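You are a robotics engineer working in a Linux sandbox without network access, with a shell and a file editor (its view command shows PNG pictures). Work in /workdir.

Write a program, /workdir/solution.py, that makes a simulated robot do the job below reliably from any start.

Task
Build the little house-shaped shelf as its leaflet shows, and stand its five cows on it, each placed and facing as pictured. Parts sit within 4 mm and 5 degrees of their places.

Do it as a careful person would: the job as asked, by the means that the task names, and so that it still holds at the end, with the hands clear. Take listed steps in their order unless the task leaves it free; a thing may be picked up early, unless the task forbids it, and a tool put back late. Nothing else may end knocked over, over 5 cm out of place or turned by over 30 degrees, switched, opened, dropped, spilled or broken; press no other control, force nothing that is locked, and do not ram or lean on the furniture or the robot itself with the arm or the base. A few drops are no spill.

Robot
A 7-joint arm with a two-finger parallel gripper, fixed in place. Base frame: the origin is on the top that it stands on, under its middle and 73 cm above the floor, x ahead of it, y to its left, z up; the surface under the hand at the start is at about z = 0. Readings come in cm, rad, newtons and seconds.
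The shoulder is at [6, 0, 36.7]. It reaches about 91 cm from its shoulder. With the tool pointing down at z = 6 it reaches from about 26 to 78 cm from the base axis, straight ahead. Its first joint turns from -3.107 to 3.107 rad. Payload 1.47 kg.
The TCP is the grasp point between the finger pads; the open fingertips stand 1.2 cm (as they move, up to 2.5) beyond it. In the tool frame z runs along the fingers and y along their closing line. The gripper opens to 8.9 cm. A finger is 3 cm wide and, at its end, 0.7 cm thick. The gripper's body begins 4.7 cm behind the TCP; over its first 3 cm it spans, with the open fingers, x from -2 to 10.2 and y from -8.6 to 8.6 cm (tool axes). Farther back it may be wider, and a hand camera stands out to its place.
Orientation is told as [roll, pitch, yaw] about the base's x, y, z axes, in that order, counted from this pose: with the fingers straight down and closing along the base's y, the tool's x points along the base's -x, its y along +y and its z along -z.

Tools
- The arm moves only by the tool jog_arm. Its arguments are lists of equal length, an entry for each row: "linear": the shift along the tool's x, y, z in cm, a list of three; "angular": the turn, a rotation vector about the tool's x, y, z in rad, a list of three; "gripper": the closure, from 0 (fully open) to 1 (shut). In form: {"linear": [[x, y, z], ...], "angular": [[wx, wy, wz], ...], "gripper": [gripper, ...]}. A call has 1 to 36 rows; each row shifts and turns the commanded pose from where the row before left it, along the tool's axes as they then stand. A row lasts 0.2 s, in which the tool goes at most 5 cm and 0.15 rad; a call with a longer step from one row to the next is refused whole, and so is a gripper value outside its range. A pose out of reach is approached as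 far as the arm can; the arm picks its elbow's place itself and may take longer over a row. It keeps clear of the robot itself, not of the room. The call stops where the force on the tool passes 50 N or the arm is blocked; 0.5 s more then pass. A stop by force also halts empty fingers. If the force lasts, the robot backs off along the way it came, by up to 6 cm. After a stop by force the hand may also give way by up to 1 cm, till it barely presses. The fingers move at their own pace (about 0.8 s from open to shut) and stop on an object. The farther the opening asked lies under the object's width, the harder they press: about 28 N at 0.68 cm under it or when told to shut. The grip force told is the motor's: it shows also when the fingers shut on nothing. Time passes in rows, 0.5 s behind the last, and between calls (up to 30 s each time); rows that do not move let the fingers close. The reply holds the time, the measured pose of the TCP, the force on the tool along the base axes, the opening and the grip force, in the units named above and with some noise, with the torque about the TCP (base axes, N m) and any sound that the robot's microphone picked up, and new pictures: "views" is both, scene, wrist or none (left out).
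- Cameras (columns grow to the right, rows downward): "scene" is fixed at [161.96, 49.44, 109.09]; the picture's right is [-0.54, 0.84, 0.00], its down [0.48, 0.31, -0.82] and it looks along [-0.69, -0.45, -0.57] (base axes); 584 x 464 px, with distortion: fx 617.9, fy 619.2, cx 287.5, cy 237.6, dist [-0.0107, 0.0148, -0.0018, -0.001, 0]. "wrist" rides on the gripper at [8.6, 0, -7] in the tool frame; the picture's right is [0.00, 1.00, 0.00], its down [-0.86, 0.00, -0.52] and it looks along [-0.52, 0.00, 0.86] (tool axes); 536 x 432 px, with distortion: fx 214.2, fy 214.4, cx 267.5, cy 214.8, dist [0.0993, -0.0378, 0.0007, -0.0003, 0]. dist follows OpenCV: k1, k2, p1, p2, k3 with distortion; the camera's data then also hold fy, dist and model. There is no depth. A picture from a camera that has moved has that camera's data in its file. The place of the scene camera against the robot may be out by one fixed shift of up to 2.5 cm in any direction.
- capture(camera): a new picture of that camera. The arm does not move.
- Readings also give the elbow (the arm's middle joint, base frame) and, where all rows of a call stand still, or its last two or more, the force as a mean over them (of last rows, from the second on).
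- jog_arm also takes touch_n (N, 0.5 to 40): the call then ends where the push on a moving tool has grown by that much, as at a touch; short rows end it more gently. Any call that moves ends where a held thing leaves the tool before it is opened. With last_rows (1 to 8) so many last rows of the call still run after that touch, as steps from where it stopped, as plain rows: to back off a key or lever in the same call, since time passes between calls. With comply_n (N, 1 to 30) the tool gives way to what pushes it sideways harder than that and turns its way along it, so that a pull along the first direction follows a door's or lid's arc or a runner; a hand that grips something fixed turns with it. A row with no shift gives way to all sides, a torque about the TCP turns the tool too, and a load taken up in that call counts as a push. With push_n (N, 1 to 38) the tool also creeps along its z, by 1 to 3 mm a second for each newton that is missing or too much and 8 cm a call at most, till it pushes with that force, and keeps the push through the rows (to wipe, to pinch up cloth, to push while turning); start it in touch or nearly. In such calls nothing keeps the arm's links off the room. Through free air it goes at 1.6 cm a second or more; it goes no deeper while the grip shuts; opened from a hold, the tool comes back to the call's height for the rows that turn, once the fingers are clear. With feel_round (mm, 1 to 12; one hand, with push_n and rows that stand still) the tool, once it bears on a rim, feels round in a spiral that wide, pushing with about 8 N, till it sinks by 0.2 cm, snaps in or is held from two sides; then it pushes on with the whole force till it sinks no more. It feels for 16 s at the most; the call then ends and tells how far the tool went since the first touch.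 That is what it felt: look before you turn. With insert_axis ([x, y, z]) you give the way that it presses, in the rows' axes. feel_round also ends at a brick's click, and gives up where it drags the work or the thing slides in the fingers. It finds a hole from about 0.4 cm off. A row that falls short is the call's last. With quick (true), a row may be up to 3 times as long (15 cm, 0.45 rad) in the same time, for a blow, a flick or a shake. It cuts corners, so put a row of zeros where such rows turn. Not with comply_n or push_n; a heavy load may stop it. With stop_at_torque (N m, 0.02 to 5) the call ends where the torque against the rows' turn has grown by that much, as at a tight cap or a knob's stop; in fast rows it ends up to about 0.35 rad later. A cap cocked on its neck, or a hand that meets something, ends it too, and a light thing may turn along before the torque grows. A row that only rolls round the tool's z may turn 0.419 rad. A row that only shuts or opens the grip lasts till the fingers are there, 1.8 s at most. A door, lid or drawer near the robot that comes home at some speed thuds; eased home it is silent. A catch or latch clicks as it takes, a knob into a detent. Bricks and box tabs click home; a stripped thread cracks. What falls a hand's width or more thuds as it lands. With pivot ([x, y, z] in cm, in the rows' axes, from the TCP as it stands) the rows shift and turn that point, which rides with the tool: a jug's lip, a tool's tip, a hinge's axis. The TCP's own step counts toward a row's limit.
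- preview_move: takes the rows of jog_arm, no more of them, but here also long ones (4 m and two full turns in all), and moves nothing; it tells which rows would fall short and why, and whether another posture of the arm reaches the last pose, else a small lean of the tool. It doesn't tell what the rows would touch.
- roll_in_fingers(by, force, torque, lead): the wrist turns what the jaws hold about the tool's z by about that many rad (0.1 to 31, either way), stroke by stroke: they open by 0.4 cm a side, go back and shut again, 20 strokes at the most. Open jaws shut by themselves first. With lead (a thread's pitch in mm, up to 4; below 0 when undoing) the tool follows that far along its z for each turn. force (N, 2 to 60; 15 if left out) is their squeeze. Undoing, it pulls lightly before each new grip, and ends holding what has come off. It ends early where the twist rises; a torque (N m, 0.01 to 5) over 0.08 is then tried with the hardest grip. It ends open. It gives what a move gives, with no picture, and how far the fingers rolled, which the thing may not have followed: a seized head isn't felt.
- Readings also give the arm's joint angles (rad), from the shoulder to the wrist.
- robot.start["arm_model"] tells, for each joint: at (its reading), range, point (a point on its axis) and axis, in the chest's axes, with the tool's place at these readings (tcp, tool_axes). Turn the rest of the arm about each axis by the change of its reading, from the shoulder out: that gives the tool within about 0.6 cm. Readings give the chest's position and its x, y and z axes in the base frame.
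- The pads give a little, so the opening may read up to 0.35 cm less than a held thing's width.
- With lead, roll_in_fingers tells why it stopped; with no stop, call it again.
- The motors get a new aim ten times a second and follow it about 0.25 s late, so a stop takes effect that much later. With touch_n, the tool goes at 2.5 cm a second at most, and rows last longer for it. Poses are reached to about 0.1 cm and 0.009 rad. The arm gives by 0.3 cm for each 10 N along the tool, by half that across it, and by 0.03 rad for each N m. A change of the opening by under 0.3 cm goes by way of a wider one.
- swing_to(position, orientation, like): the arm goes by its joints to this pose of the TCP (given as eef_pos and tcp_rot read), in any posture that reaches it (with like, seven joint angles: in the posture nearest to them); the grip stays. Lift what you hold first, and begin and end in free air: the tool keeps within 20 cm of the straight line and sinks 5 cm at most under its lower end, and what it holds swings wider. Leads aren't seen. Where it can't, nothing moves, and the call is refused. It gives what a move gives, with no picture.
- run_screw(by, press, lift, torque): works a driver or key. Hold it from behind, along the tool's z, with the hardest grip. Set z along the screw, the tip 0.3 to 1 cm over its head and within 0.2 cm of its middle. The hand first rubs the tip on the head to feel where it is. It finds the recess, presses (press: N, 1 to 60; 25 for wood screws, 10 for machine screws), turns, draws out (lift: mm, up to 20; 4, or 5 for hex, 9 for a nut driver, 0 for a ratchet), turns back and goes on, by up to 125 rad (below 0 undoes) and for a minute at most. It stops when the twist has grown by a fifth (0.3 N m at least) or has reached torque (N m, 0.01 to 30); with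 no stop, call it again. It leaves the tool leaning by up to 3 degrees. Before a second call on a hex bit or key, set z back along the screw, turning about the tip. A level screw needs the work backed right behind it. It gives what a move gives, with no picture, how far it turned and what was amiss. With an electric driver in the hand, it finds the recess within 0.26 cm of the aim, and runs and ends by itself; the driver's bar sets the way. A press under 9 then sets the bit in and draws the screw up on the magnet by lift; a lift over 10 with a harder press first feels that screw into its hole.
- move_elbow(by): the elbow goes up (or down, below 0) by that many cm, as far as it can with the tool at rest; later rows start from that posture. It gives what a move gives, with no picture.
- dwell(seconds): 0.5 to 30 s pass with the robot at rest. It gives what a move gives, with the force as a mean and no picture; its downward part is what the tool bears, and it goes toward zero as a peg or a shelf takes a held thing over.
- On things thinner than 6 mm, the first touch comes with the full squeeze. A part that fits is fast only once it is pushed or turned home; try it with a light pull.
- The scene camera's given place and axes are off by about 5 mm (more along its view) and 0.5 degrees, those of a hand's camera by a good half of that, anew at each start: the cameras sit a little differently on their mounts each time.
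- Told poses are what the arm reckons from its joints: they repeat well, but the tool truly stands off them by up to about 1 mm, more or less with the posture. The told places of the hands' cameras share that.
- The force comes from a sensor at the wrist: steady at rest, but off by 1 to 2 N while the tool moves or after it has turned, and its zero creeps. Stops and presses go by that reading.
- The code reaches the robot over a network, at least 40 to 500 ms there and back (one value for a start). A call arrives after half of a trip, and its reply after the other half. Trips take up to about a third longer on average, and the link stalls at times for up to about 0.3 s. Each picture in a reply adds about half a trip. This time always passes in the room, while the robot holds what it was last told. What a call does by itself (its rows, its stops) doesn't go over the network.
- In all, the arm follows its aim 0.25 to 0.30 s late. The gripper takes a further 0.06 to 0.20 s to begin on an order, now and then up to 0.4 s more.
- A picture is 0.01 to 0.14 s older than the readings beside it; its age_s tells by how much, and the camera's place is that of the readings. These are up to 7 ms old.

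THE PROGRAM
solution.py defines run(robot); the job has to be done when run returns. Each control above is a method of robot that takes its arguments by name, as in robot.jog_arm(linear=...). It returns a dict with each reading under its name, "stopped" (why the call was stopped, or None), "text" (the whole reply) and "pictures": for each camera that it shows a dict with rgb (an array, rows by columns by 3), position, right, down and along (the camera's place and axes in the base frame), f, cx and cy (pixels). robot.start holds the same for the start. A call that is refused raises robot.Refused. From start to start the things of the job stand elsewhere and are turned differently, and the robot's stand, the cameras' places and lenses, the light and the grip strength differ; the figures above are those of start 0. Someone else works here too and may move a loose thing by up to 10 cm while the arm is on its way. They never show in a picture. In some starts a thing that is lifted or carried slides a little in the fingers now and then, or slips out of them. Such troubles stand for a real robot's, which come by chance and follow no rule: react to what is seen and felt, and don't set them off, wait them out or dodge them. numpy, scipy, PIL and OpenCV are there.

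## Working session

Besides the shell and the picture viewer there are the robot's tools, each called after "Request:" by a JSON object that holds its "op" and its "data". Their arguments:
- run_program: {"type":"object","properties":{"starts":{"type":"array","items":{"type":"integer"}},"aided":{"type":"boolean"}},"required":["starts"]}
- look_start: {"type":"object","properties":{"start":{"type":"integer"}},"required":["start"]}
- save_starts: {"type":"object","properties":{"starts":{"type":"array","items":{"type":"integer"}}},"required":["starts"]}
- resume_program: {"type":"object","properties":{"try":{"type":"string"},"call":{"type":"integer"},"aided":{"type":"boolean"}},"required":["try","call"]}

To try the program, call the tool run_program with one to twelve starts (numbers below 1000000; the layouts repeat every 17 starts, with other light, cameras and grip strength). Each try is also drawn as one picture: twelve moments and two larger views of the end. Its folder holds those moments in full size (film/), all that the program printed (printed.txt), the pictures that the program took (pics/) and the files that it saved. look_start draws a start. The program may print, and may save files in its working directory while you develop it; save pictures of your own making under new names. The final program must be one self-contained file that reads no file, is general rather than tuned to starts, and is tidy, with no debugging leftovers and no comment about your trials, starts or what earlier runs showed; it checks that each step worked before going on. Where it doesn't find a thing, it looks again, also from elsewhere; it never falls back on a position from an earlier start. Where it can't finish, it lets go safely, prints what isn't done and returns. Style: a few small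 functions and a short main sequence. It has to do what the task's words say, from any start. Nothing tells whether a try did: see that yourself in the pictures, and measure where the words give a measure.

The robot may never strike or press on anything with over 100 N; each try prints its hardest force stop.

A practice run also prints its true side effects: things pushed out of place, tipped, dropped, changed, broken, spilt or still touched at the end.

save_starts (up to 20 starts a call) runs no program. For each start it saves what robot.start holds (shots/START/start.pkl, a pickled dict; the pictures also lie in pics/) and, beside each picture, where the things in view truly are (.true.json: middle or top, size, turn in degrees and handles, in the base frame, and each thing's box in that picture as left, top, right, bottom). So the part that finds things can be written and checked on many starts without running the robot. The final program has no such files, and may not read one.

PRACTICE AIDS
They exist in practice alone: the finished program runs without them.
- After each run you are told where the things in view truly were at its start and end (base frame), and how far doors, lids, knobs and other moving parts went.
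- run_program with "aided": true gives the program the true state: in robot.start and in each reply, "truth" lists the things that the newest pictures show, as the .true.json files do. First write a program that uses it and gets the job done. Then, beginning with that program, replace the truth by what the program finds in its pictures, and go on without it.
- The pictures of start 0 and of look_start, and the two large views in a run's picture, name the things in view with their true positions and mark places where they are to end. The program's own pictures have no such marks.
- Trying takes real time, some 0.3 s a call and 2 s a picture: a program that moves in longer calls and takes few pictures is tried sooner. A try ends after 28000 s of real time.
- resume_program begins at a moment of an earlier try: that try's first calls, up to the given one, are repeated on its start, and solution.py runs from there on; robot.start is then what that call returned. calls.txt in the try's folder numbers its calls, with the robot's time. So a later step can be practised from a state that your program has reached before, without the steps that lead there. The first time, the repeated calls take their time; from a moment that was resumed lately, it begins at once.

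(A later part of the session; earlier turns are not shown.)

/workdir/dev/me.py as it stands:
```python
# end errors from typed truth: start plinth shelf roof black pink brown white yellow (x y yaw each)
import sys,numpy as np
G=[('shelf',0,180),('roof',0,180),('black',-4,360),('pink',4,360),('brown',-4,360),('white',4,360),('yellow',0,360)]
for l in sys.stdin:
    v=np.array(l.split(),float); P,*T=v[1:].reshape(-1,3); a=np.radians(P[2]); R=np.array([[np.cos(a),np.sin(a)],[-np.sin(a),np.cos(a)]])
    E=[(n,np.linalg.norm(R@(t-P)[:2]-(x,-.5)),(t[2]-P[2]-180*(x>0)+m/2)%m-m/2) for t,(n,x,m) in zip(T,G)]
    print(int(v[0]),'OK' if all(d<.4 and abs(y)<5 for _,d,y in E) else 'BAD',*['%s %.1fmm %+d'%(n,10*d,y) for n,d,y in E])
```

Request:
{"op": "run_program", "data": {"starts": [181,182,183,184,185,186,187,188,189,190,191,192]}}

```text
start 181: the program ran to its end; ended at 1258 s after 615 calls; force stops 0; side effects: none; picture: runs/035_start181/film.png
truly, at the start (base frame, cm): green plinth middle [40.2, 29.3, 1.1], turned 10.0 degrees; grooved side board middle [11.8, 28.7, 1.7], turned -95.0 degrees; grooved side board middle [20.8, 27.9, 1.7], turned -95.0 degrees; pointed back slat middle [60.8, 23.4, 1.3], turned -7.0 degrees; pointed back slat middle [67.5, 22.6, 1.3], turned -7.0 degrees; pointed back slat middle [74.1, 21.7, 1.3], turned -7.0 degrees; sliding shelf board middle [43.3, 8.4, 0.5], turned 42.0 degrees; slotted top board middle [-1.3, 28.0, 0.5], turned 90.0 degrees; gable roof middle [66.2, 45.5, 5.6], turned -3.0 degrees; little black cow middle [41.4, 42.5, 2.4], turned -63.0 degrees; little pink cow middle [26.4, 45.6, 2.4], turned -71.0 degrees; little brown cow middle [50.2, 41.0, 2.4], turned -109.0 degrees;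 little white cow middle [33.4, 40.8, 2.4], turned 98.0 degrees; little yellow cow middle [33.7, 47.5, 2.4], turned 24.0 degrees; cow shelf leaflet middle [39.5, 60.9, 13.3], turned 0.0 degrees; pine batten frame middle [16.3, 28.1, 0.5], turned -5.0 degrees
truly, at the end (base frame, cm): green plinth middle [40.2, 29.3, 1.1], turned 10.0 degrees; grooved side board middle [49.0, 30.3, 9.4], turned -170.0 degrees; grooved side board middle [31.6, 27.3, 9.4], turned 10.0 degrees; pointed back slat middle [34.6, 31.3, 9.3], turned -170.0 degrees; pointed back slat middle [44.8, 33.1, 9.3], turned -170.0 degrees; pointed back slat middle [39.7, 32.2, 9.3], turned -170.0 degrees; sliding shelf board middle [40.3, 29.0, 9.1], turned -170.0 degrees; slotted top board middle [40.3, 28.9, 16.5], turned 10.0 degrees; gable roof middle [40.3, 28.9, 22.6], turned 10.0 degrees; little black cow middle [36.3, 28.0, 4.6], turned 13.0 degrees; little pink cow middle [44.3, 29.5, 4.6], turned -168.0 degrees; little brown cow middle [36.4, 28.2, 12.0], turned 12.0 degrees; little white cow middle [44.2, 29.3, 12.0], turned -171.0 degrees; little yellow cow middle [40.4, 28.8, 19.4], turned 10.0 degrees; pine batten frame middle [67.9, 22.1, 0.5], turned -7.0 degrees; pine batten frame middle [16.3, 28.1, 0.5], turned -5.0 degrees
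Setback: the white cow is not where it was

start 182: the program ran to its end; ended at 1325 s after 652 calls; force stops 0; side effects: none; picture: runs/035_start182/film.png
truly, at the start (base frame, cm): green plinth middle [49.1, -31.8, 1.1], turned 179.0 degrees; grooved side board middle [81.8, -22.3, 1.7], turned 90.0 degrees; grooved side board middle [72.8, -22.3, 1.7], turned 90.0 degrees; pointed back slat middle [31.8, -23.4, 1.3], turned 164.0 degrees; pointed back slat middle [25.4, -21.6, 1.3], turned 164.0 degrees; pointed back slat middle [18.9, -19.8, 1.3], turned 164.0 degrees; sliding shelf board middle [55.5, -20.3, 0.5], turned 179.0 degrees; slotted top board middle [76.2, -40.5, 0.5], turned 154.0 degrees; gable roof middle [19.0, -53.8, 5.6], turned -84.0 degrees; little black cow middle [26.8, -42.8, 2.4], turned 89.0 degrees; little pink cow middle [60.4, -42.5, 2.4], turned 90.0 degrees; little brown cow middle [45.9, -11.7, 2.4], turned -125.0 degrees; little white cow middle [54.3, -41.6, 2.4], turned 143.0 degrees; little yellow cow middle [32.8, -37.2, 2.4], turned -77.0 degrees; pine batten frame middle [25.4, -21.3, 0.5], turned 164.0 degrees; starred arch middle [-1.0, -31.0, 3.2], turned -90.0 degrees
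truly, at the end (base frame, cm): green plinth middle [49.1, -31.9, 1.1], turned 179.0 degrees; grooved side board middle [40.3, -31.2, 9.4], turned -1.0 degrees; grooved side board middle [57.9, -31.5, 9.4], turned 179.0 degrees; pointed back slat middle [54.2, -34.9, 9.3], turned -1.0 degrees; pointed back slat middle [43.9, -34.8, 9.3], turned -1.0 degrees; pointed back slat middle [49.1, -34.8, 9.3], turned -1.0 degrees; sliding shelf board middle [49.1, -31.4, 9.1], turned -2.0 degrees; slotted top board middle [49.1, -31.4, 16.5], turned 179.0 degrees; gable roof middle [49.1, -31.4, 22.6], turned -1.0 degrees; little black cow middle [53.1, -31.4, 4.6], turned 178.0 degrees; little pink cow middle [45.1, -31.1, 4.6], turned 0.0 degrees; little brown cow middle [53.0, -31.4, 12.0], turned -180.0 degrees; little white cow middle [45.0, -31.2, 12.0], turned -4.0 degrees; little yellow cow middle [49.0, -31.2, 19.4], turned 179.0 degrees; pine batten frame middle [26.0, -21.4, 0.5], turned 164.0 degrees
Setback: the part slipped out of the fingers

start 183: the program ran to its end; ended at 1125 s after 547 calls; force stops 0; side effects: none; picture: runs/035_start183/film.png
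truly, at the start (base frame, cm): green plinth middle [41.6, -6.2, 1.1], turned -134.0 degrees; grooved side board middle [23.6, 9.0, 1.7], turned -128.0 degrees; grooved side board middle [30.6, 3.4, 1.7], turned -128.0 degrees; pointed back slat middle [52.9, -29.7, 1.3], turned -30.0 degrees; pointed back slat middle [58.7, -33.0, 1.3], turned -30.0 degrees; pointed back slat middle [64.6, -36.3, 1.3], turned -30.0 degrees; sliding shelf board middle [44.7, -19.2, 0.5], turned 56.0 degrees; slotted top board middle [40.5, 17.5, 0.5], turned -49.0 degrees; gable roof middle [78.0, -16.1, 5.6], turned 129.0 degrees; little black cow middle [63.0, 1.9, 2.4], turned -119.0 degrees; little pink cow middle [53.8, -9.4, 2.4], turned 163.0 degrees; little brown cow middle [63.3, -5.8, 2.4], turned -130.0 degrees; little white cow middle [46.7, 27.8, 2.4], turned 153.0 degrees; little yellow cow middle [55.7, 5.8, 2.4], turned 153.0 degrees; pine batten frame middle [58.6, -33.3, 0.5], turned -30.0 degrees
truly, at the end (base frame, cm): green plinth middle [41.6, -6.2, 1.1], turned -134.0 degrees; grooved side board middle [47.4, 0.4, 9.4], turned -134.0 degrees; grooved side board middle [35.1, -12.2, 9.4], turned 46.0 degrees; pointed back slat middle [40.1, -12.0, 9.3], turned 46.0 degrees; pointed back slat middle [47.4, -4.6, 9.3], turned 46.0 degrees; pointed back slat middle [43.7, -8.3, 9.3], turned 46.0 degrees; sliding shelf board middle [41.2, -5.8, 9.1], turned 46.0 degrees; slotted top board middle [41.3, -6.0, 16.5], turned -134.0 degrees; gable roof middle [41.3, -5.9, 22.6], turned -134.0 degrees; little black cow middle [43.9, -3.1, 4.6], turned -134.0 degrees; little pink cow middle [38.6, -8.6, 4.6], turned 45.0 degrees; little brown cow middle [44.3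, -3.1, 12.0], turned -135.0 degrees; little white cow middle [38.7, -8.7, 12.0], turned 45.0 degrees; little yellow cow middle [41.3, -6.0, 19.4], turned -134.0 degrees; pine batten frame middle [27.0, 6.1, 0.5], turned -38.0 degrees

start 184: the program ran to its end; ended at 1378 s after 601 calls; force stops 0; side effects: none; picture: runs/035_start184/film.png
truly, at the start (base frame, cm): green plinth middle [38.8, -24.5, 1.1], turned -176.0 degrees; grooved side board middle [72.0, -20.8, 1.7], turned 76.0 degrees; grooved side board middle [63.3, -18.7, 1.7], turned 76.0 degrees; pointed back slat middle [18.6, -21.6, 1.3], turned -159.0 degrees; pointed back slat middle [12.3, -24.0, 1.3], turned -159.0 degrees; pointed back slat middle [6.0, -26.4, 1.3], turned -159.0 degrees; sliding shelf board middle [43.8, -11.8, 0.5], turned -160.0 degrees; slotted top board middle [66.3, -36.2, 0.5], turned 171.0 degrees; gable roof middle [12.2, -39.9, 5.6], turned 180.0 degrees; little black cow middle [28.0, -35.1, 2.4], turned 78.0 degrees; little pink cow middle [51.2, -39.2, 2.4], turned 98.0 degrees; little brown cow middle [29.5, -11.5, 2.4], turned 93.0 degrees; little white cow middle [37.4, -37.9, 2.4], turned 136.0 degrees; little yellow cow middle [44.2, -35.7, 2.4], turned 74.0 degrees; cow shelf leaflet middle [38.2, -56.3, 13.3], turned 180.0 degrees; pine batten frame middle [12.2, -23.7, 0.5], turned -159.0 degrees
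truly, at the end (base frame, cm): green plinth middle [38.8, -24.5, 1.1], turned -176.0 degrees; grooved side board middle [30.0, -24.5, 9.4], turned 3.0 degrees; grooved side board middle [47.5, -23.5, 9.4], turned -177.0 degrees; pointed back slat middle [44.1, -27.2, 9.3], turned 4.0 degrees; pointed back slat middle [33.8, -27.8, 9.3], turned 4.0 degrees; pointed back slat middle [38.9, -27.5, 9.3], turned 4.0 degrees; sliding shelf board middle [38.8, -24.1, 9.1], turned 4.0 degrees; slotted top board middle [38.8, -24.0, 16.5], turned 3.0 degrees; gable roof middle [38.8, -24.0, 22.6], turned 3.0 degrees; little black cow middle [42.8, -23.8, 4.6], turned -178.0 degrees; little pink cow middle [34.9, -24.3, 4.6], turned 4.0 degrees; little brown cow middle [42.8, -23.8, 12.0], turned -176.0 degrees; little white cow middle [34.8, -24.3, 12.0], turned 5.0 degrees; little yellow cow middle [38.8, -24.1, 19.4], turned -177.0 degrees

start 185: the program ran to its end; ended at 1110 s after 432 calls; force stops 0; side effects: none; picture: runs/035_start185/film.png
truly, at the start (base frame, cm): green plinth middle [54.0, -32.4, 1.1], turned 175.0 degrees; grooved side board middle [82.3, -16.8, 1.7], turned 60.0 degrees; grooved side board middle [74.5, -12.3, 1.7], turned 60.0 degrees; pointed back slat middle [34.6, -20.9, 1.3], turned -178.0 degrees; pointed back slat middle [27.9, -21.1, 1.3], turned -178.0 degrees; pointed back slat middle [21.2, -21.3, 1.3], turned -178.0 degrees; sliding shelf board middle [57.6, -10.2, 0.5], turned 52.0 degrees; slotted top board middle [75.7, -43.5, 0.5], turned -175.0 degrees; gable roof middle [27.0, -41.8, 5.6], turned 174.0 degrees; little black cow middle [21.1, -52.1, 2.4], turned -102.0 degrees; little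 pink cow middle [84.1, -30.3, 2.4], turned 107.0 degrees; little brown cow middle [46.8, -45.0, 2.4], turned -26.0 degrees; little white cow middle [56.0, -44.6, 2.4], turned 97.0 degrees; little yellow cow middle [60.9, -42.4, 2.4], turned 95.0 degrees; starred arch middle [4.0, -31.0, 3.2], turned -90.0 degrees; pine batten frame middle [27.9, -20.8, 0.5], turned -178.0 degrees
truly, at the end (base frame, cm): green plinth middle [54.0, -32.4, 1.1], turned 175.0 degrees; grooved side board middle [45.3, -31.1, 9.4], turned -5.0 degrees; grooved side board middle [62.8, -32.6, 9.4], turned 175.0 degrees; pointed back slat middle [34.6, -20.9, 1.3], turned -178.0 degrees; pointed back slat middle [27.8, -20.8, 1.3], turned -178.0 degrees; pointed back slat middle [21.2, -21.3, 1.3], turned -178.0 degrees; sliding shelf board middle [54.0, -31.9, 9.1], turned 175.0 degrees; slotted top board middle [75.7, -43.5, 0.5], turned -175.0 degrees; gable roof middle [48.9, -12.8, 5.6], turned 60.0 degrees; little black cow middle [58.1, -32.2, 4.6], turned 174.0 degrees; little pink cow middle [50.1, -31.5, 4.6], turned -4.0 degrees; little brown cow middle [46.8, -45.0, 2.4], turned -26.0 degrees; little white cow middle [56.0, -44.6, 2.4], turned 97.0 degrees; little yellow cow middle [60.9, -42.4, 2.4], turned 95.0 degrees; pine batten frame middle [27.9, -20.8, 0.5], turned -178.0 degrees
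Setback: the arm falls short
Setback: the hand cannot get at the slat
Setback: the hand cannot get at the slat
Setback: the hand cannot get at the slat
Setback: the hand cannot get at the slat
Setback: the hand cannot get at the slat
Setback: the hand cannot get at the slat
Setback: the hand cannot get at the slat
Setback: the hand cannot get at the slat
Setback: the hand cannot get at the slat
Setback: the hand cannot get at the slat
Setback: the hand cannot get at the slat
Setback: the hand cannot get at the slat
Setback: the hand cannot get at the slat
Setback: the hand cannot get at the slat
Not done: the slat is not in its place.
Not done: the slat is not in its place.
Not done: the slat is not in its place.
Not done: the brown cow is not in its place.
Not done: the white cow is not in its place.
Not done: the top board is not in its place.
Not done: the yellow cow is not in its place.
Not done: the roof is not in its place.

start 186: the program ran to its end; ended at 1679 s after 707 calls; force stops 0; side effects: none; picture: runs/035_start186/film.png
truly, at the start (base frame, cm): green plinth middle [45.5, -25.5, 1.1], turned -180.0 degrees; grooved side board middle [76.4, -14.2, 1.7], turned 112.0 degrees; grooved side board middle [68.0, -17.6, 1.7], turned 112.0 degrees; pointed back slat middle [23.0, -18.2, 1.3], turned -171.0 degrees; pointed back slat middle [16.4, -19.3, 1.3], turned -171.0 degrees; pointed back slat middle [9.8, -20.4, 1.3], turned -171.0 degrees; sliding shelf board middle [50.3, -9.1, 0.5], turned -85.0 degrees; slotted top board middle [75.9, -33.5, 0.5], turned 173.0 degrees; gable roof middle [15.5, -36.2, 5.6], turned -3.0 degrees; little black cow middle [69.8, -42.6, 2.4], turned 110.0 degrees; little pink cow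 middle [60.1, -35.6, 2.4], turned 78.0 degrees; little brown cow middle [36.9, -40.9, 2.4], turned 136.0 degrees; little white cow middle [38.6, -34.6, 2.4], turned 8.0 degrees; little yellow cow middle [47.7, -40.7, 2.4], turned -136.0 degrees; cow shelf leaflet middle [43.1, -56.2, 13.3], turned 180.0 degrees; pine batten frame middle [16.4, -19.0, 0.5], turned -171.0 degrees
truly, at the end (base frame, cm): green plinth middle [45.5, -25.5, 1.1], turned -180.0 degrees; grooved side board middle [36.7, -25.0, 9.4], turned 0.0 degrees; grooved side board middle [54.3, -25.0, 9.4], turned 180.0 degrees; pointed back slat middle [50.7, -28.5, 9.3], turned 0.0 degrees; pointed back slat middle [40.3, -28.4, 9.3], turned 0.0 degrees; pointed back slat middle [45.5, -28.5, 9.3], turned 0.0 degrees; sliding shelf board middle [45.5, -25.0, 9.1], turned 180.0 degrees; slotted top board middle [45.5, -24.9, 16.5], turned 0.0 degrees; gable roof middle [45.6, -25.0, 22.6], turned 0.0 degrees; little black cow middle [49.7, -24.9, 4.6], turned 179.0 degrees; little pink cow middle [41.5, -24.9, 4.6], turned -1.0 degrees; little brown cow middle [49.5, -24.9, 12.0], turned 180.0 degrees; little white cow middle [41.5, -24.9, 12.0], turned 3.0 degrees; little yellow cow middle [45.6, -24.8, 19.4], turned 180.0 degrees; pine batten frame middle [72.1, -15.7, 0.5], turned -158.0 degrees
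Setback: the part slipped out of the fingers
Setback: the part slipped out of the fingers
Setback: the slat is not where it was
Setback: the slat is not where it was

start 187: the program ran to its end; ended at 2095 s after 994 calls; force stops 0; side effects: none; picture: runs/035_start187/film.png
truly, at the start (base frame, cm): green plinth middle [35.0, -32.1, 1.1], turned -176.0 degrees; grooved side board middle [65.0, -19.9, 1.7], turned 108.0 degrees; grooved side board middle [56.4, -22.6, 1.7], turned 108.0 degrees; pointed back slat middle [16.3, -21.3, 1.3], turned -157.0 degrees; pointed back slat middle [10.1, -23.9, 1.3], turned -157.0 degrees; pointed back slat middle [3.9, -26.5, 1.3], turned -157.0 degrees; sliding shelf board middle [41.1, -13.5, 0.5], turned 135.0 degrees; slotted top board middle [65.2, -46.3, 0.5], turned 46.0 degrees; gable roof middle [7.1, -43.2, 5.6], turned -170.0 degrees; little black cow middle [51.0, -39.6, 2.4], turned -162.0 degrees; little pink cow middle [50.0, -46.3, 2.4], turned 62.0 degrees; little brown cow middle [28.4, -41.9, 2.4], turned 98.0 degrees; little white cow middle [27.0, -16.3, 2.4], turned -102.0 degrees; little yellow cow middle [38.5, -41.6, 2.4], turned 15.0 degrees; pine batten frame middle [10.0, -23.6, 0.5], turned -157.0 degrees; cow shelf leaflet middle [32.9, -60.8, 13.3], turned 180.0 degrees
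truly, at the end (base frame, cm): green plinth middle [35.0, -32.2, 1.1], turned -176.0 degrees; grooved side board middle [26.1, -32.3, 9.4], turned 4.0 degrees; grooved side board middle [43.7, -31.2, 9.4], turned -176.0 degrees; pointed back slat middle [35.2, -35.1, 9.3], turned 4.0 degrees; pointed back slat middle [40.3, -34.8, 9.3], turned 4.0 degrees; pointed back slat middle [30.0, -35.5, 9.3], turned 4.0 degrees; sliding shelf board middle [35.0, -31.8, 9.1], turned 4.0 degrees; slotted top board middle [34.9, -31.8, 16.5], turned -176.0 degrees; gable roof middle [34.9, -31.7, 22.6], turned 4.0 degrees; little black cow middle [38.9, -31.6, 4.6], turned -177.0 degrees; little pink cow middle [31.0, -32.0, 4.6], turned 4.0 degrees; little brown cow middle [38.9, -31.3, 12.0], turned -174.0 degrees; little white cow middle [30.9, -31.9, 12.0], turned 3.0 degrees; little yellow cow middle [34.9, -31.8, 19.4], turned -177.0 degrees; pine batten frame middle [60.7, -21.1, 0.5], turned -162.0 degrees; pine batten frame middle [10.4, -23.4, 0.5], turned -157.0 degrees
Setback: the part slipped out of the fingers
Setback: the part slipped out of the fingers
Setback: the part slipped out of the fingers
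Setback: the part slipped out of the fingers
Setback: the part slipped out of the fingers
Setback: the part slipped out of the fingers
Setback: the part slipped out of the fingers

start 188: the program ran to its end; ended at 1400 s after 641 calls; force stops 0; side effects: none; picture: runs/035_start188/film.png
truly, at the start (base frame, cm): green plinth middle [35.3, -31.2, 1.1], turned 178.0 degrees; grooved side board middle [62.3, -15.1, 1.7], turned 101.0 degrees; grooved side board middle [53.5, -16.8, 1.7], turned 101.0 degrees; pointed back slat middle [13.4, -26.2, 1.3], turned 159.0 degrees; pointed back slat middle [7.1, -23.8, 1.3], turned 159.0 degrees; pointed back slat middle [0.9, -21.4, 1.3], turned 159.0 degrees; sliding shelf board middle [33.7, -10.2, 0.5], turned 146.0 degrees; slotted top board middle [67.3, -35.2, 0.5], turned 163.0 degrees; gable roof middle [8.7, -45.4, 5.6], turned -179.0 degrees; little black cow middle [51.5, -39.6, 2.4], turned 62.0 degrees; little pink cow middle [60.2, -46.5, 2.4], turned -165.0 degrees; little brown cow middle [40.1, -22.3, 2.4], turned 7.0 degrees; little white cow middle [35.7, -44.7, 2.4], turned 109.0 degrees; little yellow cow middle [44.3, -43.5, 2.4], turned 170.0 degrees; pine batten frame middle [57.9, -15.8, 0.5], turned -169.0 degrees
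truly, at the end (base frame, cm): green plinth middle [35.3, -31.3, 1.1], turned 178.0 degrees; grooved side board middle [26.6, -30.5, 9.4], turned -2.0 degrees; grooved side board middle [44.2, -31.0, 9.4], turned 178.0 degrees; pointed back slat middle [35.2, -34.2, 9.3], turned -1.0 degrees; pointed back slat middle [40.4, -34.4, 9.3], turned -2.0 degrees; pointed back slat middle [30.1, -34.1, 9.3], turned -1.0 degrees; sliding shelf board middle [35.3, -30.9, 9.1], turned 178.0 degrees; slotted top board middle [35.4, -30.8, 16.5], turned 178.0 degrees; gable roof middle [35.4, -30.8, 22.6], turned -2.0 degrees; little black cow middle [39.5, -30.9, 4.6], turned -179.0 degrees; little pink cow middle [31.5, -30.6, 4.6], turned -2.0 degrees; little brown cow middle [39.4, -31.0, 12.0], turned 178.0 degrees; little white cow middle [31.4, -30.7, 12.0], turned -3.0 degrees; little yellow cow middle [35.6, -30.8, 19.4], turned 178.0 degrees; pine batten frame middle [57.9, -15.8, 0.5], turned -169.0 degrees
Setback: the part slipped out of the fingers
Setback: the roof is not where it was
Setback: the roof is not where it was

start 189: the program ran to its end; ended at 1450 s after 723 calls; force stops 0; side effects: none; picture: runs/035_start189/film.png
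truly, at the start (base frame, cm): green plinth middle [40.3, -26.5, 1.1], turned -171.0 degrees; grooved side board middle [70.5, -13.6, 1.7], turned 90.0 degrees; grooved side board middle [61.5, -13.7, 1.7], turned 90.0 degrees; pointed back slat middle [20.8, -24.7, 1.3], turned 169.0 degrees; pointed back slat middle [14.2, -23.4, 1.3], turned 169.0 degrees; pointed back slat middle [7.6, -22.2, 1.3], turned 169.0 degrees; sliding shelf board middle [35.5, -3.8, 0.5], turned -149.0 degrees; slotted top board middle [73.0, -38.7, 0.5], turned 133.0 degrees; gable roof middle [11.6, -39.0, 5.6], turned 179.0 degrees; little black cow middle [35.0, -38.2, 2.4], turned 90.0 degrees; little pink cow middle [60.6, -27.8, 2.4], turned 86.0 degrees; little brown cow middle [27.9, -38.9, 2.4], turned 90.0 degrees; little white cow middle [39.7, -39.3, 2.4], turned -91.0 degrees; little yellow cow middle [48.8, -37.2, 2.4], turned 82.0 degrees; cow shelf leaflet middle [40.1, -54.5, 13.3], turned -180.0 degrees; pine batten frame middle [14.2, -23.1, 0.5], turned 169.0 degrees
truly, at the end (base frame, cm): green plinth middle [40.3, -26.5, 1.1], turned -171.0 degrees; grooved side board middle [48.9, -24.7, 9.4], turned -171.0 degrees; grooved side board middle [31.5, -27.5, 9.4], turned 9.0 degrees; pointed back slat middle [45.9, -28.6, 9.3], turned 9.0 degrees; pointed back slat middle [40.8, -29.4, 9.3], turned -171.0 degrees; pointed back slat middle [35.7, -30.3, 9.3], turned 9.0 degrees; sliding shelf board middle [40.3, -26.1, 9.1], turned 9.0 degrees; slotted top board middle [40.2, -26.1, 16.5], turned -171.0 degrees; gable roof middle [40.3, -26.1, 22.6], turned 9.0 degrees; little black cow middle [44.2, -25.4, 4.6], turned -171.0 degrees; little pink cow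 middle [36.3, -26.6, 4.6], turned 9.0 degrees; little brown cow middle [44.1, -25.6, 12.0], turned -170.0 degrees; little white cow middle [36.3, -26.6, 12.0], turned 11.0 degrees; little yellow cow middle [40.2, -26.1, 19.4], turned -171.0 degrees; pine batten frame middle [66.0, -13.5, 0.5], turned -180.0 degrees; pine batten frame middle [14.8, -23.2, 0.5], turned 169.0 degrees
Setback: the part slipped out of the fingers
Setback: there is no free way for the hand
Setback: the slat is not where it was

start 190: the program ran to its end; ended at 1462 s after 705 calls; force stops 0; side effects: none; picture: runs/035_start190/film.png
truly, at the start (base frame, cm): green plinth middle [44.6, -27.4, 1.1], turned -177.0 degrees; grooved side board middle [77.6, -17.2, 1.7], turned 103.0 degrees; grooved side board middle [68.8, -19.2, 1.7], turned 103.0 degrees; pointed back slat middle [25.3, -17.7, 1.3], turned -178.0 degrees; pointed back slat middle [18.6, -18.0, 1.3], turned -178.0 degrees; pointed back slat middle [11.9, -18.3, 1.3], turned -178.0 degrees; sliding shelf board middle [55.8, -6.7, 0.5], turned 88.0 degrees; slotted top board middle [74.9, -36.5, 0.5], turned -180.0 degrees; gable roof middle [20.7, -37.4, 5.6], turned -179.0 degrees; little black cow middle [38.1, -3.8, 2.4], turned -32.0 degrees; little pink cow middle [70.6, -45.6, 2.4], turned -150.0 degrees; little brown cow middle [36.4, -17.6, 2.4], turned -145.0 degrees; little white cow middle [37.2, -38.8, 2.4], turned 110.0 degrees; little yellow cow middle [46.3, -39.2, 2.4], turned 1.0 degrees; pine batten frame middle [73.2, -18.0, 0.5], turned -167.0 degrees; cow shelf leaflet middle [43.7, -53.9, 13.3], turned -179.0 degrees
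truly, at the end (base frame, cm): green plinth middle [44.6, -27.4, 1.1], turned -177.0 degrees; grooved side board middle [35.8, -27.3, 9.4], turned 3.0 degrees; grooved side board middle [53.4, -26.4, 9.4], turned -177.0 degrees; pointed back slat middle [50.0, -30.0, 9.3], turned 3.0 degrees; pointed back slat middle [39.6, -30.6, 9.3], turned 3.0 degrees; pointed back slat middle [44.8, -30.3, 9.3], turned 3.0 degrees; sliding shelf board middle [44.6, -26.9, 9.1], turned 3.0 degrees; slotted top board middle [44.7, -26.9, 16.5], turned -177.0 degrees; gable roof middle [44.7, -26.9, 22.6], turned 3.0 degrees; little black cow middle [48.6, -26.6, 4.6], turned -177.0 degrees; little pink cow middle [40.7, -27.1, 4.6], turned 2.0 degrees; little brown cow middle [48.6, -26.7, 12.0], turned -177.0 degrees; little white cow middle [40.7, -27.1, 12.0], turned 3.0 degrees; little yellow cow middle [44.7, -26.9, 19.4], turned -177.0 degrees; pine batten frame middle [18.0, -17.7, 0.5], turned -178.0 degrees
Setback: the slat is not where it was

start 191: the program ran to its end; ended at 3699 s after 1414 calls; force stops 0; side effects: none; picture: runs/035_start191/film.png
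truly, at the start (base frame, cm): green plinth middle [49.0, -25.3, 1.1], turned -178.0 degrees; grooved side board middle [81.9, -17.7, 1.7], turned 84.0 degrees; grooved side board middle [73.0, -16.8, 1.7], turned 84.0 degrees; pointed back slat middle [31.1, -24.4, 1.3], turned 174.0 degrees; pointed back slat middle [24.4, -23.7, 1.3], turned 174.0 degrees; pointed back slat middle [17.7, -23.1, 1.3], turned 174.0 degrees; sliding shelf board middle [42.1, -5.7, 0.5], turned 31.0 degrees; slotted top board middle [78.0, -34.3, 0.5], turned 177.0 degrees; gable roof middle [18.9, -48.6, 5.6], turned 90.0 degrees; little black cow middle [45.7, -34.8, 2.4], turned 91.0 degrees; little pink cow middle [64.1, -36.5, 2.4], turned 94.0 degrees; little brown cow middle [59.1, -13.2, 2.4], turned -13.0 degrees; little white cow middle [55.2, -37.6, 2.4], turned 91.0 degrees; little yellow cow middle [39.1, -37.4, 2.4], turned -174.0 degrees
truly, at the end (base frame, cm): green plinth middle [48.9, -23.8, 1.1], turned -178.0 degrees; grooved side board middle [53.4, -5.5, 8.8], turned -180.0 degrees; grooved side board middle [35.7, -5.9, 8.8], turned 1.0 degrees; pointed back slat middle [31.1, -24.4, 1.3], turned 174.0 degrees; pointed back slat middle [24.4, -23.7, 1.3], turned 174.0 degrees; pointed back slat middle [17.7, -23.1, 1.3], turned 174.0 degrees; sliding shelf board middle [44.6, -9.2, 8.5], turned -180.0 degrees; slotted top board middle [78.0, -34.3, 0.5], turned 177.0 degrees; gable roof middle [18.9, -48.6, 5.6], turned 90.0 degrees; little black cow middle [52.7, -23.4, 4.6], turned -178.0 degrees; little pink cow middle [45.1, -23.6, 4.6], turned 1.0 degrees; little brown cow middle [59.1, -13.2, 2.4], turned -13.0 degrees; little white cow middle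 [55.2, -37.6, 2.4], turned 91.0 degrees; little yellow cow middle [39.1, -37.4, 2.4], turned -174.0 degrees; pine batten frame middle [24.4, -23.4, 0.5], turned 174.0 degrees; cow shelf leaflet middle [55.7, -52.0, 13.3], turned -179.0 degrees
Setback: the shelf board is not where it was
Setback: the plinth is not where it was
Setback: the plinth is nowhere to be seen
Setback: the plinth is nowhere to be seen
Setback: the plinth is nowhere to be seen
Setback: the plinth is nowhere to be seen
Setback: the plinth is nowhere to be seen
Setback: the plinth is nowhere to be seen
Setback: the plinth is nowhere to be seen
Setback: the plinth is nowhere to be seen
Setback: the plinth is nowhere to be seen
Setback: the plinth is nowhere to be seen
Setback: the plinth is nowhere to be seen
Setback: the plinth is nowhere to be seen
Setback: the plinth is nowhere to be seen
Setback: the plinth is nowhere to be seen
Not done: the shelf board is not in its place.
Not done: the slat is not in its place.
Not done: the slat is not in its place.
Not done: the slat is not in its place.
Not done: the brown cow is not in its place.
Not done: the white cow is not in its place.
Not done: the top board is not in its place.
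Not done: the yellow cow is not in its place.
Not done: the roof is not in its place.

start 192: the program ran to its end; ended at 1230 s after 613 calls; force stops 0; side effects: none; picture: runs/035_start192/film.png
truly, at the start (base frame, cm): green plinth middle [40.8, -29.1, 1.1], turned -175.0 degrees; grooved side board middle [71.2, -25.9, 1.7], turned 107.0 degrees; grooved side board middle [62.6, -28.5, 1.7], turned 107.0 degrees; pointed back slat middle [18.9, -21.6, 1.3], turned -169.0 degrees; pointed back slat middle [12.3, -22.9, 1.3], turned -169.0 degrees; pointed back slat middle [5.7, -24.1, 1.3], turned -169.0 degrees; sliding shelf board middle [39.0, -12.4, 0.5], turned -40.0 degrees; slotted top board middle [62.2, -46.2, 0.5], turned 175.0 degrees; gable roof middle [8.4, -42.4, 5.6], turned 179.0 degrees; little black cow middle [35.8, -46.1, 2.4], turned -92.0 degrees; little pink cow middle [44.6, -42.1, 2.4], turned 16.0 degrees; little brown cow middle [27.6, -41.4, 2.4], turned 108.0 degrees; little white cow middle [34.9, -39.3, 2.4], turned -5.0 degrees; little yellow cow middle [53.5, -13.6, 2.4], turned -62.0 degrees; pine batten frame middle [66.9, -27.0, 0.5], turned -163.0 degrees
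truly, at the end (base frame, cm): green plinth middle [40.8, -29.1, 1.1], turned -175.0 degrees; grooved side board middle [32.0, -29.4, 9.4], turned 5.0 degrees; grooved side board middle [49.5, -27.8, 9.4], turned -175.0 degrees; pointed back slat middle [46.3, -31.8, 9.3], turned 5.0 degrees; pointed back slat middle [35.9, -32.5, 9.3], turned 5.0 degrees; pointed back slat middle [41.1, -32.3, 9.3], turned 5.0 degrees; sliding shelf board middle [40.8, -28.7, 9.1], turned -175.0 degrees; slotted top board middle [40.7, -28.7, 16.5], turned -175.0 degrees; gable roof middle [40.8, -28.6, 22.6], turned 5.0 degrees; little black cow middle [44.8, -28.2, 4.6], turned -174.0 degrees; little pink cow middle [36.8, -29.0, 4.6], turned 6.0 degrees; little brown cow middle [44.8, -28.3, 12.0], turned -175.0 degrees; little white cow middle [36.8, -29.0, 12.0], turned 5.0 degrees; little yellow cow middle [40.8, -28.7, 19.4], turned -175.0 degrees; pine batten frame middle [12.4, -22.6, 0.5], turned -169.0 degrees
Setback: the pink cow is not where it was
```

```bash
cd /workdir && python dev/me.py <<E
181 40.2 29.3 10 40.3 29.0 -170 40.3 28.9 10 36.3 28.0 13 44.3 29.5 -168 36.4 28.2 12 44.2 29.3 -171 40.4 28.8 10
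182 49.1 -31.9 179 49.1 -31.4 -2 49.1 -31.4 -1 53.1 -31.4 178 45.1 -31.1 0 53.0 -31.4 -180 45.0 -31.2 -4 49.0 -31.2 179
183 41.6 -6.2 -134 41.2 -5.8 46 41.3 -5.9 -134 43.9 -3.1 -134 38.6 -8.6 45 44.3 -3.1 -135 38.7 -8.7 45 41.3 -6.0 -134
184 38.8 -24.5 -176 38.8 -24.1 4 38.8 -24.0 3 42.8 -23.8 -178 34.9 -24.3 4 42.8 -23.8 -176 34.8 -24.3 5 38.8 -24.1 -177
186 45.5 -25.5 -180 45.5 -25.0 180 45.6 -25.0 0 49.7 -24.9 179 41.5 -24.9 -1 49.5 -24.9 180 41.5 -24.9 3 45.6 -24.8 180
187 35.0 -32.2 -176 35.0 -31.8 4 34.9 -31.7 4 38.9 -31.6 -177 31.0 -32.0 4 38.9 -31.3 -174 30.9 -31.9 3 34.9 -31.8 -177
188 35.3 -31.3 178 35.3 -30.9 178 35.4 -30.8 -2 39.5 -30.9 -179 31.5 -30.6 -2 39.4 -31.0 178 31.4 -30.7 -3 35.6 -30.8 178
189 40.3 -26.5 -171 40.3 -26.1 9 40.3 -26.1 9 44.2 -25.4 -171 36.3 -26.6 9 44.1 -25.6 -170 36.3 -26.6 11 40.2 -26.1 -171
190 44.6 -27.4 -177 44.6 -26.9 3 44.7 -26.9 3 48.6 -26.6 -177 40.7 -27.1 2 48.6 -26.7 -177 40.7 -27.1 3 44.7 -26.9 -177
192 40.8 -29.1 -175 40.8 -28.7 -175 40.8 -28.6 5 44.8 -28.2 -174 36.8 -29.0 6 44.8 -28.3 -175 36.8 -29.0 5 40.8 -28.7 -175
E
ls runs/035_start185 runs/035_start191; ls runs/035_start191/pics | wc -l
```

```text
181 OK shelf 1.9mm +0 roof 0.9mm +0 black 1.2mm +3 pink 0.7mm +2 brown 1.0mm +2 white 2.0mm -1 yellow 1.1mm +0
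182 OK shelf 0.1mm -1 roof 0.1mm +0 black 0.7mm -1 pink 2.3mm +1 brown 1.3mm +1 white 1.7mm -3 yellow 2.3mm +0
183 OK shelf 0.7mm +0 roof 0.8mm +0 black 1.7mm +0 pink 1.9mm -1 brown 3.1mm -1 white 2.4mm -1 yellow 1.6mm +0
184 OK shelf 1.0mm +0 roof 0.3mm -1 black 0.9mm -2 pink 1.3mm +0 brown 0.9mm +0 white 0.3mm +1 yellow 1.0mm -1
186 OK shelf 0.0mm +0 roof 1.0mm +0 black 2.2mm -1 pink 1.0mm -1 brown 1.0mm +0 white 1.0mm +3 yellow 2.2mm +0
187 OK shelf 1.0mm +0 roof 0.7mm +0 black 1.9mm -1 pink 0.3mm +0 brown 1.3mm +2 white 1.1mm -1 yellow 1.2mm -1
188 OK shelf 1.0mm +0 roof 0.8mm +0 black 1.9mm +3 pink 1.9mm +0 brown 1.0mm +0 white 0.9mm -1 yellow 2.8mm +0
189 OK shelf 1.2mm +0 roof 1.2mm +0 black 0.3mm +0 pink 0.4mm +0 brown 2.3mm +1 white 0.4mm +2 yellow 1.0mm +0
190 OK shelf 0.3mm +0 roof 1.3mm +0 black 1.0mm +0 pink 1.2mm -1 brown 0.3mm +0 white 1.2mm +0 yellow 1.3mm +0
192 OK shelf 1.1mm +0 roof 0.4mm +0 black 0.8mm +1 pink 0.6mm +1 brown 0.8mm +0 white 0.6mm +0 yellow 1.1mm +0
runs/035_start185:
calls.txt
film
film.png
pics
printed.txt
solution.py

runs/035_start191:
calls.txt
film
film.png
pics
printed.txt
solution.py
618
```

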